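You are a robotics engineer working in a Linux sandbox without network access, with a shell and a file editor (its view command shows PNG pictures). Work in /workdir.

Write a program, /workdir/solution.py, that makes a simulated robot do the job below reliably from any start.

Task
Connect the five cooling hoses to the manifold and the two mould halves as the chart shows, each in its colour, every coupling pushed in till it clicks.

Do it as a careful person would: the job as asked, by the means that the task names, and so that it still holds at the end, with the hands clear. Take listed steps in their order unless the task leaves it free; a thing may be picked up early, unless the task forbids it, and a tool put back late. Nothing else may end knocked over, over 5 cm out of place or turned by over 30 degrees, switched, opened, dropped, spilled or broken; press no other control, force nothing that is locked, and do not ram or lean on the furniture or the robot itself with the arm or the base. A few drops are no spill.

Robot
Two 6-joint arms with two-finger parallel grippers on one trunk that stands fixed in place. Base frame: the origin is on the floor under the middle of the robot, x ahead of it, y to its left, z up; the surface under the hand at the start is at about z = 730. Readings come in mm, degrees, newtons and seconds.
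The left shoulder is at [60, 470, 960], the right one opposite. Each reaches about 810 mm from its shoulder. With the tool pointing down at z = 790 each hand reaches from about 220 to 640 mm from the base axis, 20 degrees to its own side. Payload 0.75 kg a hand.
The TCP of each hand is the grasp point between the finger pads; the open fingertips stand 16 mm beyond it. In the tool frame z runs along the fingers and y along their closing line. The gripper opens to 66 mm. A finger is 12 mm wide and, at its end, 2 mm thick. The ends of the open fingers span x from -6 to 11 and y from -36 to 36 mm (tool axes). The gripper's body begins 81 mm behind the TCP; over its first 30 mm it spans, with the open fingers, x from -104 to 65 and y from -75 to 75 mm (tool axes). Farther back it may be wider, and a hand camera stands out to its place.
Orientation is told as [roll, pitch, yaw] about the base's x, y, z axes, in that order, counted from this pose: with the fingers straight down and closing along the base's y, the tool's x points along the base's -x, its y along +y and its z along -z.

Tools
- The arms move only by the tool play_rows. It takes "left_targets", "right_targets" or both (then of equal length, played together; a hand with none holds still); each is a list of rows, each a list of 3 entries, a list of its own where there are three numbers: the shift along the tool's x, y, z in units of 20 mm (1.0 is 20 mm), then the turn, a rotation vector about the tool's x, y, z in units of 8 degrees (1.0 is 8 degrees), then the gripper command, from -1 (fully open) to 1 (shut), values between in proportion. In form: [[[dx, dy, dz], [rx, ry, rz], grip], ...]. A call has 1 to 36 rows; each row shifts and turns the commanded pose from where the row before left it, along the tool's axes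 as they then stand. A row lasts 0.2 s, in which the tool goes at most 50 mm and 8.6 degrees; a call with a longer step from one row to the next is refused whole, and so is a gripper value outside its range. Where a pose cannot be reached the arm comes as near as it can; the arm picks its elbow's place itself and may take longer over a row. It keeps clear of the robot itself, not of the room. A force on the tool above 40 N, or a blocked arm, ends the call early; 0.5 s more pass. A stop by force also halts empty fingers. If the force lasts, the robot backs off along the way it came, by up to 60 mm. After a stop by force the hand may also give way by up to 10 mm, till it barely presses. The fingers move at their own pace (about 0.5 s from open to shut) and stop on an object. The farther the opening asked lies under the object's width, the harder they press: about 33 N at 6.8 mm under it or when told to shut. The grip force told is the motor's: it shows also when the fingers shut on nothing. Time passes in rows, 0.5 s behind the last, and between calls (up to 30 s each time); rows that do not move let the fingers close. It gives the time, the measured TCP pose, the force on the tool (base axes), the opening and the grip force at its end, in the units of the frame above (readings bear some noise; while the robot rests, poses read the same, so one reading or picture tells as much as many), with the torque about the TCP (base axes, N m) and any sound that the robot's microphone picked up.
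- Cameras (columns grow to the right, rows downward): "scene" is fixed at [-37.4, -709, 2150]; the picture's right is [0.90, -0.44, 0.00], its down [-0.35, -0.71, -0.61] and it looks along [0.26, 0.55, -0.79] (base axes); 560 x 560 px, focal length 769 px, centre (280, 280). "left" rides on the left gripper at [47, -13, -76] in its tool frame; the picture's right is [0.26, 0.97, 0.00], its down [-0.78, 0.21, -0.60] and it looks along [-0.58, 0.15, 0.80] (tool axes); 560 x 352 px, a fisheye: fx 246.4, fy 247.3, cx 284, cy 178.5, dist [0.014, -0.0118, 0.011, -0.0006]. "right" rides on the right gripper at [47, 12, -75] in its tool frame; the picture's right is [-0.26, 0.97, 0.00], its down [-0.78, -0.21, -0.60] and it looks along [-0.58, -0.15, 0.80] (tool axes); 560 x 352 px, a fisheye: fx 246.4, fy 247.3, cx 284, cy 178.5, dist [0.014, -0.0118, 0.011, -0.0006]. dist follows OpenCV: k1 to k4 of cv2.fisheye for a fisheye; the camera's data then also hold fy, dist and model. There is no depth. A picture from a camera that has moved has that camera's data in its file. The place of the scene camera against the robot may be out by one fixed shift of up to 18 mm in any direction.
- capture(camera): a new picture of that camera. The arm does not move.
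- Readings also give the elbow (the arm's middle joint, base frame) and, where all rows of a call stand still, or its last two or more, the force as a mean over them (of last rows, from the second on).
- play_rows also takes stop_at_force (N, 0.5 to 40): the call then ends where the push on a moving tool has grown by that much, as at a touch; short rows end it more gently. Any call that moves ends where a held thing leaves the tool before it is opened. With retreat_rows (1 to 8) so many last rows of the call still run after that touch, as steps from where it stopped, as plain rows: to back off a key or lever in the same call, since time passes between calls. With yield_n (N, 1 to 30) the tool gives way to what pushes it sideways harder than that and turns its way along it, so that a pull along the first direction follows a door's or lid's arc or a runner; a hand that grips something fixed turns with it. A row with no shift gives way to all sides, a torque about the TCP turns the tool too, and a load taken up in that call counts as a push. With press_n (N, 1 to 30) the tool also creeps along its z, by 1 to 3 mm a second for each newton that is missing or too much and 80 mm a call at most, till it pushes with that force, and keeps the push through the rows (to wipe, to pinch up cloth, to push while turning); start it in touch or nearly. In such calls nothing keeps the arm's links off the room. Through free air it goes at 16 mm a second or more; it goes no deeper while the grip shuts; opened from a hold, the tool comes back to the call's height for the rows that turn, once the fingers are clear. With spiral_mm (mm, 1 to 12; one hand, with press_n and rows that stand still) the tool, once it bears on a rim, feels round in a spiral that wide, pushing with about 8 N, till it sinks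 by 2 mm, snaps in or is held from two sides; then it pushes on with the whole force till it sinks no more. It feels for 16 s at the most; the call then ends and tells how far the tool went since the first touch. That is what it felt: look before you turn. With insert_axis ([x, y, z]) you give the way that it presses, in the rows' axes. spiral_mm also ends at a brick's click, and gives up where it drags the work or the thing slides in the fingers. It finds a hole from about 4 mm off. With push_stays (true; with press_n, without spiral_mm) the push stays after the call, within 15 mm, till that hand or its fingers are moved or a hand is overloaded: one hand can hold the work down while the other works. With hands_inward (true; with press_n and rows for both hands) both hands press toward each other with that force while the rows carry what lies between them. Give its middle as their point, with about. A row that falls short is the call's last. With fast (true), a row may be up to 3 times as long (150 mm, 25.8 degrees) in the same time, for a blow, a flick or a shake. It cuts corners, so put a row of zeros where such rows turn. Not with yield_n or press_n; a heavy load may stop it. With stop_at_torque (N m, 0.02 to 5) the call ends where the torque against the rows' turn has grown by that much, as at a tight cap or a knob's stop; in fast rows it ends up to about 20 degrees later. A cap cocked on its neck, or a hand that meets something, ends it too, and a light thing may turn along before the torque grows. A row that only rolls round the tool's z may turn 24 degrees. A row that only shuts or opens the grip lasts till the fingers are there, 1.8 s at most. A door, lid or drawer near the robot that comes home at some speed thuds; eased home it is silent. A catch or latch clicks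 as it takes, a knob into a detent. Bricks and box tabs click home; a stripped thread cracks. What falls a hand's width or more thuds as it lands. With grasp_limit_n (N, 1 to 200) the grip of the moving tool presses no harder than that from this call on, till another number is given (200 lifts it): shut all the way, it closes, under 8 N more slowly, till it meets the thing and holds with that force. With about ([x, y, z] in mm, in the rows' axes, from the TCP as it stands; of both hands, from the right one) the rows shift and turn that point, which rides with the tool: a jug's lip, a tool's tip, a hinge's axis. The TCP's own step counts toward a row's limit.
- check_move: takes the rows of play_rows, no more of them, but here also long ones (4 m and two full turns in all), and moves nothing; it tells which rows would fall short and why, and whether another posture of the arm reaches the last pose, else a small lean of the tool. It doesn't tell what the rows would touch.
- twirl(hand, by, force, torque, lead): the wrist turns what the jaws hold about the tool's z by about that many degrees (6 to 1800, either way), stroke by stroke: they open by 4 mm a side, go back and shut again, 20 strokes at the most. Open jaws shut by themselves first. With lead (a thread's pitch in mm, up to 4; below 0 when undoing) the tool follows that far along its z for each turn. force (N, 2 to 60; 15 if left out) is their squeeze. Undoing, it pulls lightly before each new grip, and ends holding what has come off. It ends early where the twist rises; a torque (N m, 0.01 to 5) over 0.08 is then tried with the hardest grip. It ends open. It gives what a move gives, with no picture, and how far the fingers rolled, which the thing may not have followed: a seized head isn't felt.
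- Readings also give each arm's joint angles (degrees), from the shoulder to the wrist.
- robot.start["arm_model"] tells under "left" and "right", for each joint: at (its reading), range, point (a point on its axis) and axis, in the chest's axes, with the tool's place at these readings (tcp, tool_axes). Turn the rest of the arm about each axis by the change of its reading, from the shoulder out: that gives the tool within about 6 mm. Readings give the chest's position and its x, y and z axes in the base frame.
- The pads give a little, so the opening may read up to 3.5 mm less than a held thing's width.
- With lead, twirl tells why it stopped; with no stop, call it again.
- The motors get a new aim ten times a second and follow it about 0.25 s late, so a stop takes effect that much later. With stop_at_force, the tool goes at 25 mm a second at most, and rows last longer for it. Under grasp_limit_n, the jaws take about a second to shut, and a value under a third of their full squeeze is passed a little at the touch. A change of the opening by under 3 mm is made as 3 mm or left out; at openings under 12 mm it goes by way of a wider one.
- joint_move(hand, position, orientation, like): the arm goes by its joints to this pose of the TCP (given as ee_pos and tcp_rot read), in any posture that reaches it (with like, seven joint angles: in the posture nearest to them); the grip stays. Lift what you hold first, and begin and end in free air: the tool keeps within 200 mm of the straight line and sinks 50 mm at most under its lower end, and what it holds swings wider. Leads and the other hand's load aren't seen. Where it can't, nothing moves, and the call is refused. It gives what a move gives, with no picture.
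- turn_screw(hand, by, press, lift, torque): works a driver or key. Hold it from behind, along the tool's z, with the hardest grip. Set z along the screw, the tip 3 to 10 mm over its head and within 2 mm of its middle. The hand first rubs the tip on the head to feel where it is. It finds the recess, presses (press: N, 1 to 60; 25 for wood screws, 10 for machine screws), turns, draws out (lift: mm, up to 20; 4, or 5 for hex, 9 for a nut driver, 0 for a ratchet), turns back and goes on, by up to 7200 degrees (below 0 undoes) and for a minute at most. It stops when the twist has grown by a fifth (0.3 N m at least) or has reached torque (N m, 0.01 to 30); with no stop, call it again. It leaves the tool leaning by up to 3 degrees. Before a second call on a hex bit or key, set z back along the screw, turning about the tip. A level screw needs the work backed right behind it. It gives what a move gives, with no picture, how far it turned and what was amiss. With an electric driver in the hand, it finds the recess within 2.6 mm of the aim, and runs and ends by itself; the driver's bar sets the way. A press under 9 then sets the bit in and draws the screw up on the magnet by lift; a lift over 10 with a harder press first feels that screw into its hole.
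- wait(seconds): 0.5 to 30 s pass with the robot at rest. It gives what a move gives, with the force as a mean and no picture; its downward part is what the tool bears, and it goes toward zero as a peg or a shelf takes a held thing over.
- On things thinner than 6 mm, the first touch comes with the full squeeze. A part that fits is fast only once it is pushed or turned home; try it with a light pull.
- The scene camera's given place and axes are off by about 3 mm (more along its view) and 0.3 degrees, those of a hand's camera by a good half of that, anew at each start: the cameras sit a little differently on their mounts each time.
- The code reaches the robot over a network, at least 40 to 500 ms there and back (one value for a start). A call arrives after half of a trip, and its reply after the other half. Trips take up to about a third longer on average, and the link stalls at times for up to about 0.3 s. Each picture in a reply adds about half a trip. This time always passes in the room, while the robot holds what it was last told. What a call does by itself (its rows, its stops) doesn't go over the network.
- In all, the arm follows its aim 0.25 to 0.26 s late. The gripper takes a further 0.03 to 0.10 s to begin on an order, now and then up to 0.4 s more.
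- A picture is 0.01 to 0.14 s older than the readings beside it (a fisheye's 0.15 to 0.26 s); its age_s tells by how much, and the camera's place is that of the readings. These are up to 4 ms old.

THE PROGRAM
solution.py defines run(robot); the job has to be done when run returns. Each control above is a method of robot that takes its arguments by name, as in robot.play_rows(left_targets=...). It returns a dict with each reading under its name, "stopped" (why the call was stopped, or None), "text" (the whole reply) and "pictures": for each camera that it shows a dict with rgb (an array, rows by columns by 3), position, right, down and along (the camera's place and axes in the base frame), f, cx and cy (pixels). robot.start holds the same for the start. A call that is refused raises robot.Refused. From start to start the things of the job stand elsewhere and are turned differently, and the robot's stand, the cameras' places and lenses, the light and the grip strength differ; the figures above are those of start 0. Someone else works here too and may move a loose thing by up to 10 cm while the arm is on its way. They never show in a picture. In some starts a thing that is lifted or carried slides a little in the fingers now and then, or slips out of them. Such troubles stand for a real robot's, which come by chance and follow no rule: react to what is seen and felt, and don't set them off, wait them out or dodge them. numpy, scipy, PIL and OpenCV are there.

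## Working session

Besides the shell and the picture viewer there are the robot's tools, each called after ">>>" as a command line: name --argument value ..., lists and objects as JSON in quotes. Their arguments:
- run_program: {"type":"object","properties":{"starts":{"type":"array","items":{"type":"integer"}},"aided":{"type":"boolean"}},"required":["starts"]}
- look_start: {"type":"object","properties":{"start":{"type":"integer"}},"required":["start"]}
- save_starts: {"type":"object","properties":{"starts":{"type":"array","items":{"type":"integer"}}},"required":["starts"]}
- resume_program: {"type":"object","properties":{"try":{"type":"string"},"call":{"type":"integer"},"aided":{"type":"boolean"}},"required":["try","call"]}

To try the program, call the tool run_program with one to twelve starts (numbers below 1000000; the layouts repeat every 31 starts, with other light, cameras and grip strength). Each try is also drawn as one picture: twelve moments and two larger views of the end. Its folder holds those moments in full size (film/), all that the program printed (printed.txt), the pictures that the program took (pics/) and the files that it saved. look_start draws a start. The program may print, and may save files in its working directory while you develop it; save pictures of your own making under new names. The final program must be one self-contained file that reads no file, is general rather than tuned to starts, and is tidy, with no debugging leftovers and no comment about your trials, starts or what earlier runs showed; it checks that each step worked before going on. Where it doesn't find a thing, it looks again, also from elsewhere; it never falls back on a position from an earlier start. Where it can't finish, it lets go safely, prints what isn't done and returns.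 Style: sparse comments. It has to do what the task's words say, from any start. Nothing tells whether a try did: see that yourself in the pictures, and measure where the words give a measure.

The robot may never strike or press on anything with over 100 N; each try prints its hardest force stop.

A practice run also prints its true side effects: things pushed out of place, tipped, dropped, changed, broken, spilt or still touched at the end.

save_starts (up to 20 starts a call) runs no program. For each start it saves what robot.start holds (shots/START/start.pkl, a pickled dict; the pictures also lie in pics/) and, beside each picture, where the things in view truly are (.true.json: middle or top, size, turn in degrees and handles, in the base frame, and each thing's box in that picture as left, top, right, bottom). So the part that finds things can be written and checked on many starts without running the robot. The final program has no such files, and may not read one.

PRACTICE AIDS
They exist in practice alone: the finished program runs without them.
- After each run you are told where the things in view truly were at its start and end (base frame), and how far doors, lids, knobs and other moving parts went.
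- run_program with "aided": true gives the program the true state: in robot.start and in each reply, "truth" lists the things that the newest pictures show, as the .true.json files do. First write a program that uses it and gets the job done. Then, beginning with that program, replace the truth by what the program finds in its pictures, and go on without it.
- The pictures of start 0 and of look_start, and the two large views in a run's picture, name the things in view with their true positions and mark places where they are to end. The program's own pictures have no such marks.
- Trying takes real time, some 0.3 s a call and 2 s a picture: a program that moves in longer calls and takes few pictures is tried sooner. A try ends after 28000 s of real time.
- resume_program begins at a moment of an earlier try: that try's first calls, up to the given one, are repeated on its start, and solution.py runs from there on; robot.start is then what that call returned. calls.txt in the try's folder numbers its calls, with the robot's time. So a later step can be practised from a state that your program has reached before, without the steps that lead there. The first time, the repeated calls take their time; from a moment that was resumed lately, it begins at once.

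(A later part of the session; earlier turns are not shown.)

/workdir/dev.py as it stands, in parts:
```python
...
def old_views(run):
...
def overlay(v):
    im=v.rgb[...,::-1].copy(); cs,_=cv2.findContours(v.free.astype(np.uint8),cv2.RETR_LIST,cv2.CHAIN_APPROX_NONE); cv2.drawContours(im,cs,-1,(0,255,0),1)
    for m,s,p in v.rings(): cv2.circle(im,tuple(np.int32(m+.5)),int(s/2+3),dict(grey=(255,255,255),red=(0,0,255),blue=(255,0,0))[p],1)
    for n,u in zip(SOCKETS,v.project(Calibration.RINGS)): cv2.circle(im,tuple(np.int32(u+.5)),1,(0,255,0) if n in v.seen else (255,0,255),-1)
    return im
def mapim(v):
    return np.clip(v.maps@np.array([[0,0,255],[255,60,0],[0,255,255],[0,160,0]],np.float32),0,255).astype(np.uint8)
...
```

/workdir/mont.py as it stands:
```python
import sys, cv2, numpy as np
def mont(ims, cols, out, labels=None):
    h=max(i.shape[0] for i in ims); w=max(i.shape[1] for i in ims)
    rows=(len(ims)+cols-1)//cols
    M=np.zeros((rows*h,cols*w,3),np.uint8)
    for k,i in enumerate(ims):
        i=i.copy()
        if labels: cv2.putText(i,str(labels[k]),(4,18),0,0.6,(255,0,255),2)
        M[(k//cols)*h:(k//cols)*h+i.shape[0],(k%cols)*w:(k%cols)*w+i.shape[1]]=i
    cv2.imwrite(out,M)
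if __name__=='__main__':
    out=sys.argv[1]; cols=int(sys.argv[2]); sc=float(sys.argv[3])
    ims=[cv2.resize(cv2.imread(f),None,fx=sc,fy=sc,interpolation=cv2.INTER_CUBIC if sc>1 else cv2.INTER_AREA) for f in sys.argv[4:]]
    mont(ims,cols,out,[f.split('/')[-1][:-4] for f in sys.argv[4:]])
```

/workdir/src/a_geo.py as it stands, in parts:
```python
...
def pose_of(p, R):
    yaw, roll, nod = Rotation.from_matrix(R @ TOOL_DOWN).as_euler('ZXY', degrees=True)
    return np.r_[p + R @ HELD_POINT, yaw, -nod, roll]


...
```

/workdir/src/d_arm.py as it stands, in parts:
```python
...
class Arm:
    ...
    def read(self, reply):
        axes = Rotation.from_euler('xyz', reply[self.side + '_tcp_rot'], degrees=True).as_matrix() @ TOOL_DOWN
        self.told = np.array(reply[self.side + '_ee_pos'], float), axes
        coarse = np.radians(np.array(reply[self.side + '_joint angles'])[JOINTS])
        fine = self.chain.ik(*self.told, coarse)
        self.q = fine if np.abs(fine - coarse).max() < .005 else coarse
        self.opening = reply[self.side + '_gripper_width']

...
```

View /workdir/v/a.png

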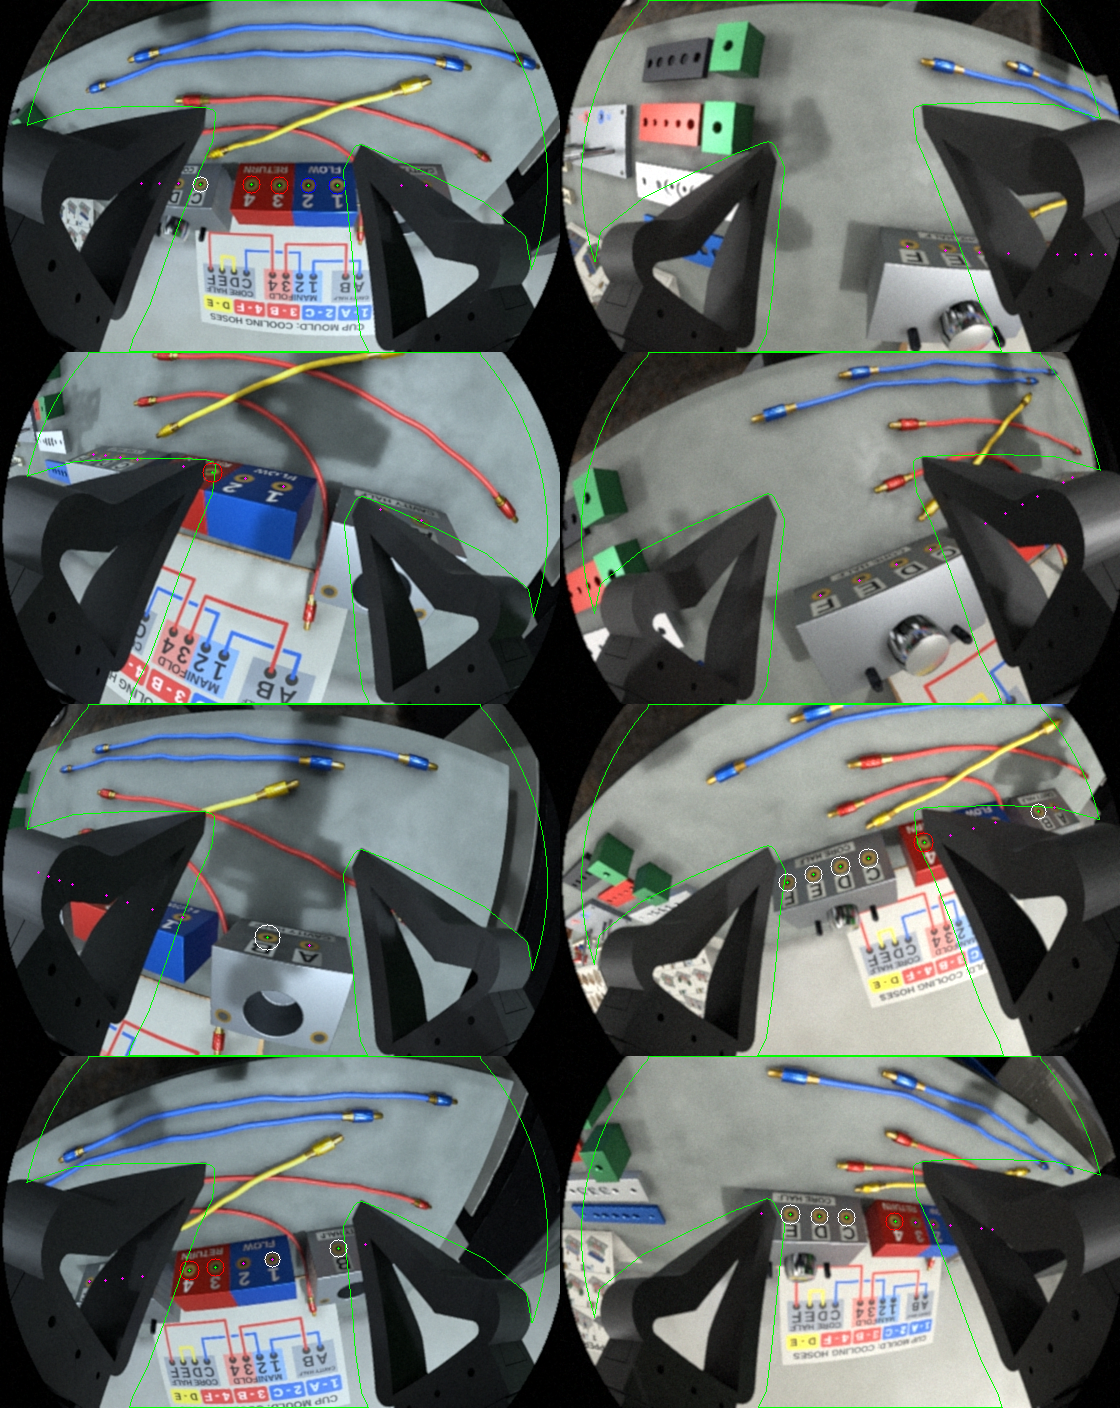

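View /workdir/v/sc0.png

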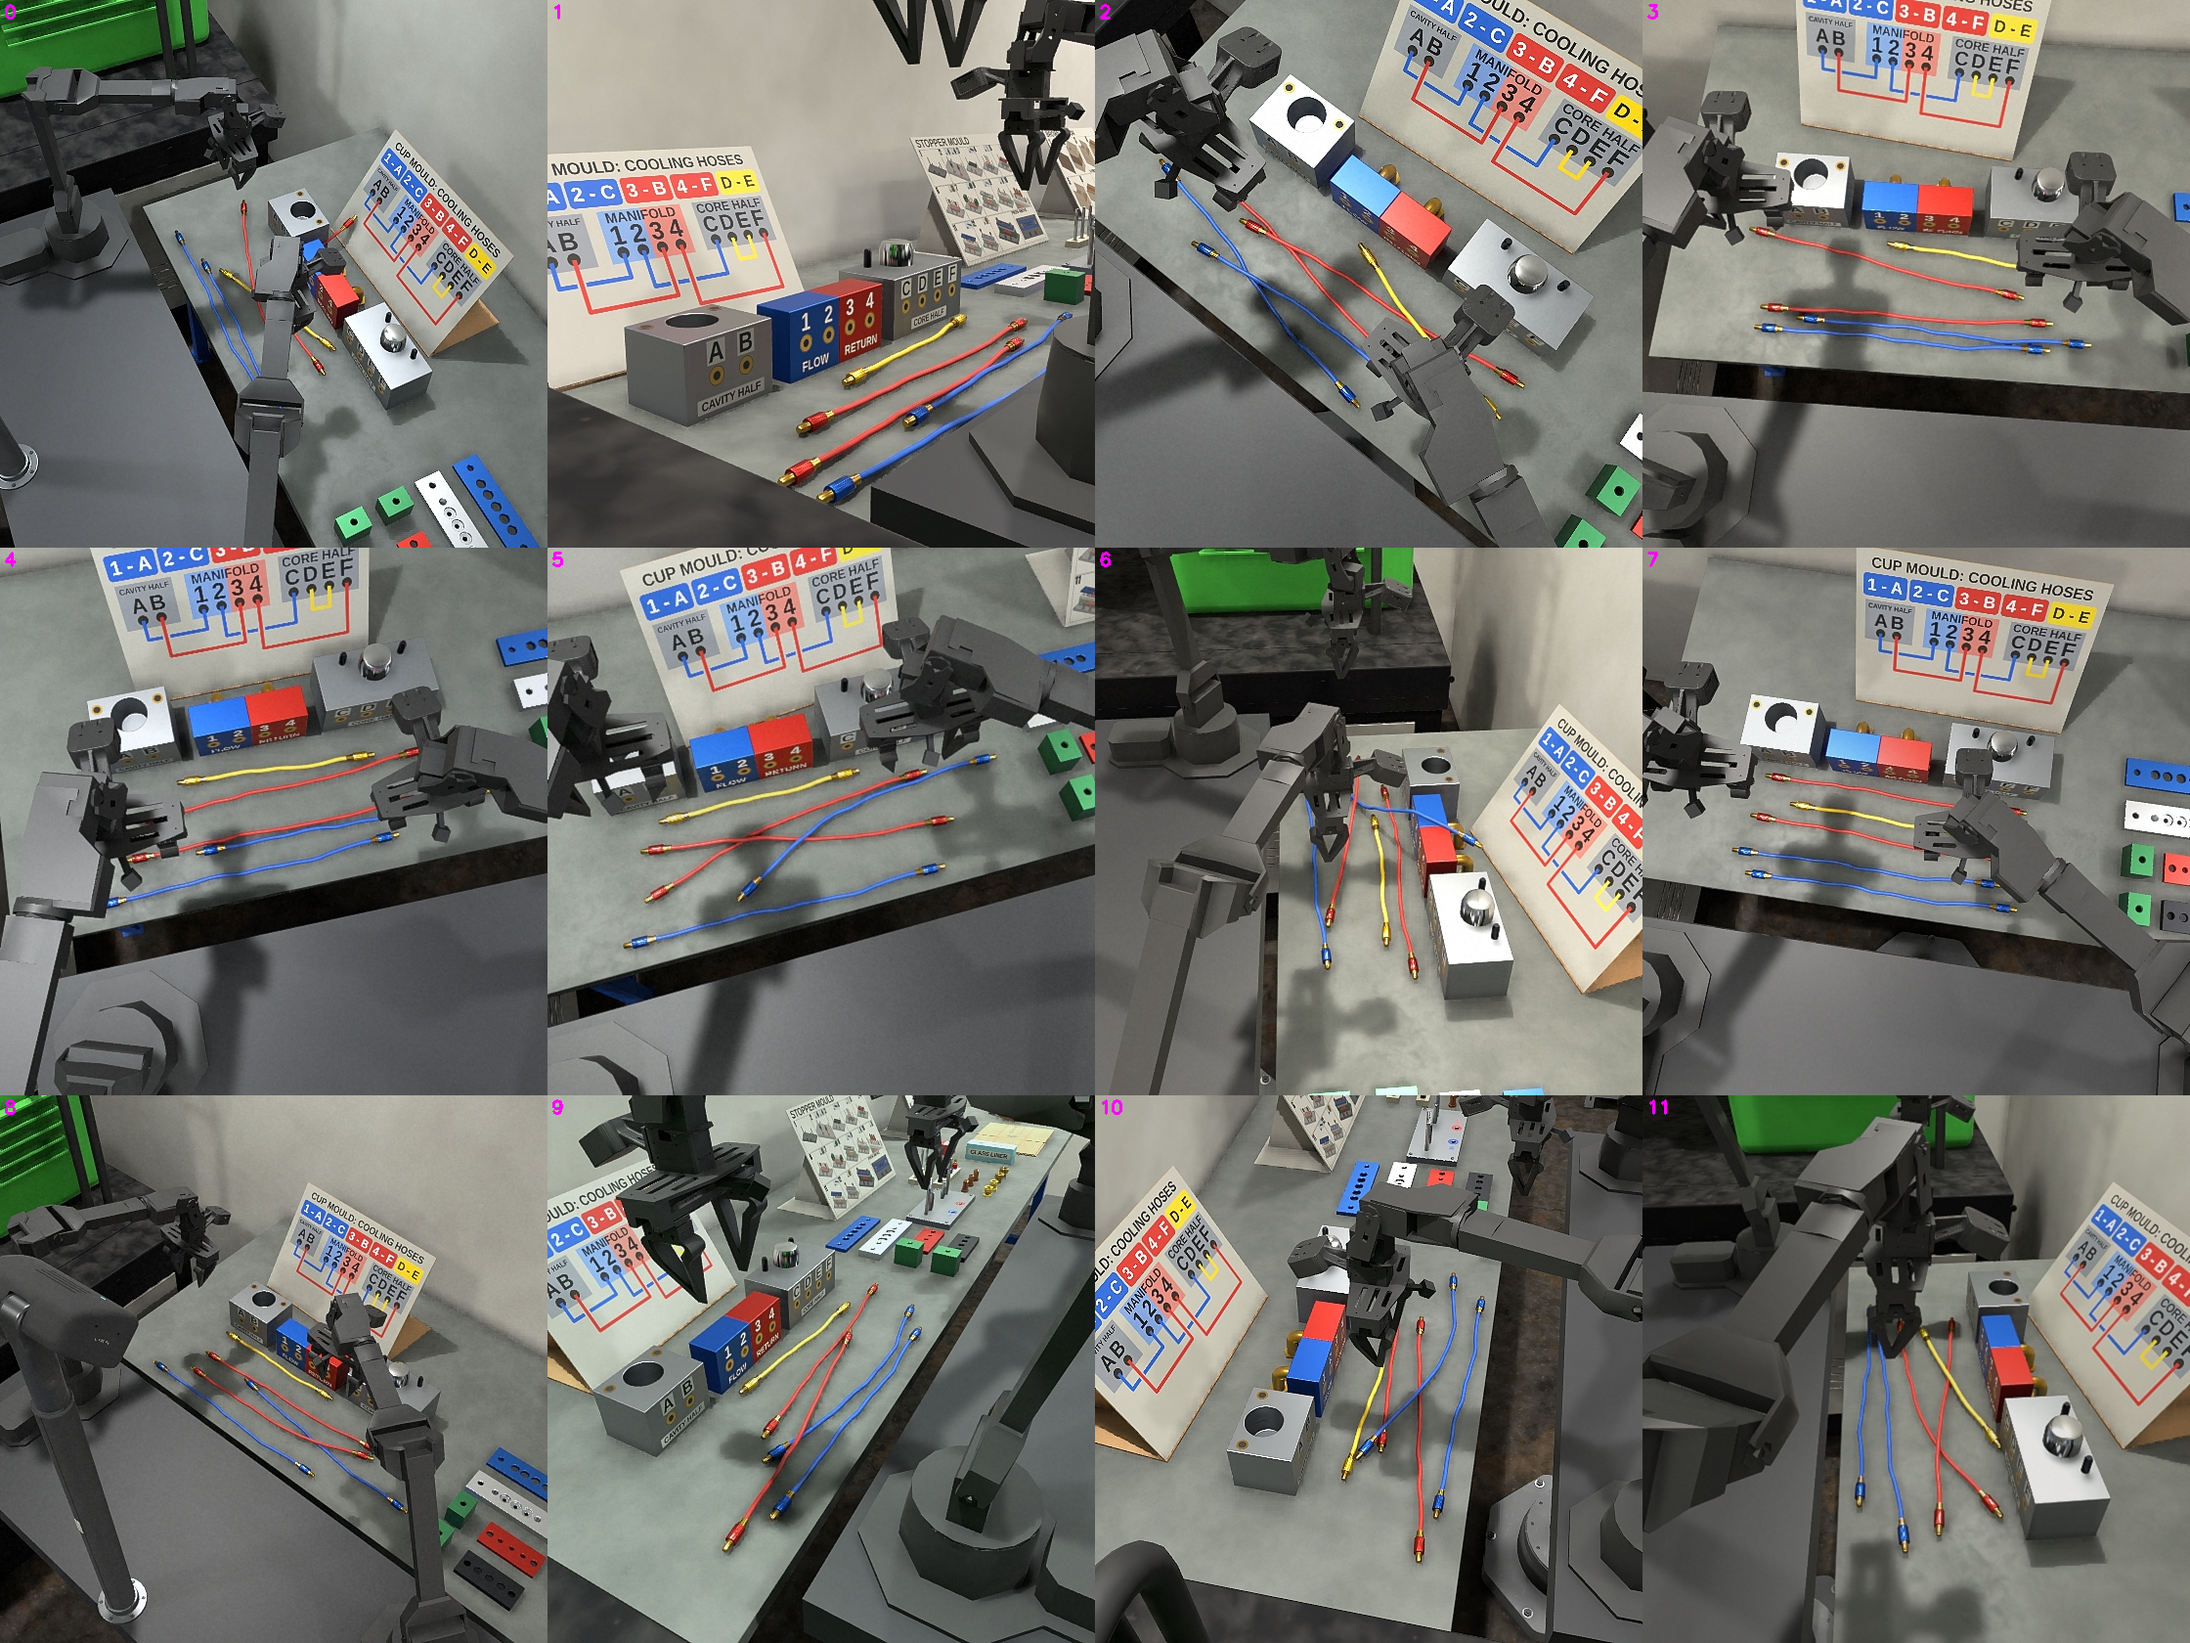

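```bash
cd /workdir && cat > t1.py <<'E'
exec(open('dev.py').read())
ims=[];lab=[]
for r in ('006_start1','008_start1'):
    cal,V=old_views('runs/'+r)
    print(r,len(V))
    for i,v in enumerate(V):
        P=pose_of(*v.tool); print(i,v.side,P,v.seen)
        if P[2]<100:
            o=overlay(v); c=(slice(60,260),slice(190,390))
            ims.append(np.vstack([cv2.resize(o[c],None,fx=1.3,fy=1.3),cv2.resize(mapim(v)[c],None,fx=1.3,fy=1.3)])); lab.append(r[:3]+' %d'%i)
mont(ims[:12],6,'v/a.png',lab)
E
python3 t1.py
```

```text
006_start1 20
0 left [399.9 342.8 161.9  -0.4   5.2   0.1] []
1 left [ -61.6 -127.4  116.9   -2.7   30.9  -10.1] ['3', '4', 'A', 'B', '2', '1', 'C']
2 left [-130.2 -228.   126.4  -29.2   24.7  -14.6] ['A', 'B', 'C', '3', '4', 'D']
3 left [ -57.5 -256.5  112.1   -6.5   25.3  -18.9] ['C', '3', 'E', '4', 'D']
4 left [-106.5  -32.6  120.7  -38.1   20.5   -1.5] ['B', '1', '2']
5 right [-130.  -497.2  160.4    0.8    5.2   10.1] []
6 right [ -63.2 -441.3  121.7   15.4   34.3   15.5] ['F', 'E', '4', '3', 'D', 'C']
7 right [-129.1 -374.1  134.5   40.6   30.    20. ] ['F', '2', 'E', '3', '4']
8 right [ -72.3 -390.9  114.8   16.9   29.8   20.7] ['4', 'C', 'F', '3']
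9 right [-108.  -530.4  116.7   44.6   20.9   -1.8] ['C', 'E', '4', 'D', 'F']
10 left [-104.6  -37.5   76.2   88.6   24.7   -0.2] ['B', 'A']
11 left [-103.3  -40.8   29.2   88.6   24.6   -0.6] ['B']
12 left [-102.8  -41.7   10.8   88.4   24.3   -0.6] ['B']
13 left [-101.4  -41.2   10.2   88.3   24.8   -1.1] []
14 left [-98.2 -42.4  11.3  88.9  24.8  -1.7] ['B']
15 left [-106.9  -39.8   75.    88.7   25.7    0.4] ['B', 'A']
16 left [-67.4 -48.4  98.1  -0.2  24.4   0.7] ['2', '4', '1', '3']
17 left [-39.9 -48.8  90.4  -0.5  24.5   0.5] ['3', '2', '1', 'A']
18 left [-57.1 -44.8  38.1  -0.3  24.5  -0.3] ['B', '2', '3']
19 left [-33.2 -45.1  39.6  -0.3  25.3  -0.4] ['B', '2', '1']
008_start1 6
0 left [-34.2 -43.5  48.4  -0.3  25.2  -0.5] ['2', '1']
1 left [-29.  -43.7  48.5  -0.   24.9  -0.4] ['2', '1']
2 left [-25.3 -44.8  49.2  -0.2  24.3  -0.2] ['2', '1']
3 left [-21.7 -44.9  49.2  -0.5  24.7  -0.1] ['2', '1']
4 left [-20.3 -44.4  49.7  -0.6  24.7  -0.2] ['2', '1']
5 left [-15.8 -44.8  50.2  -0.4  25.3  -0. ] ['2', '1']
```

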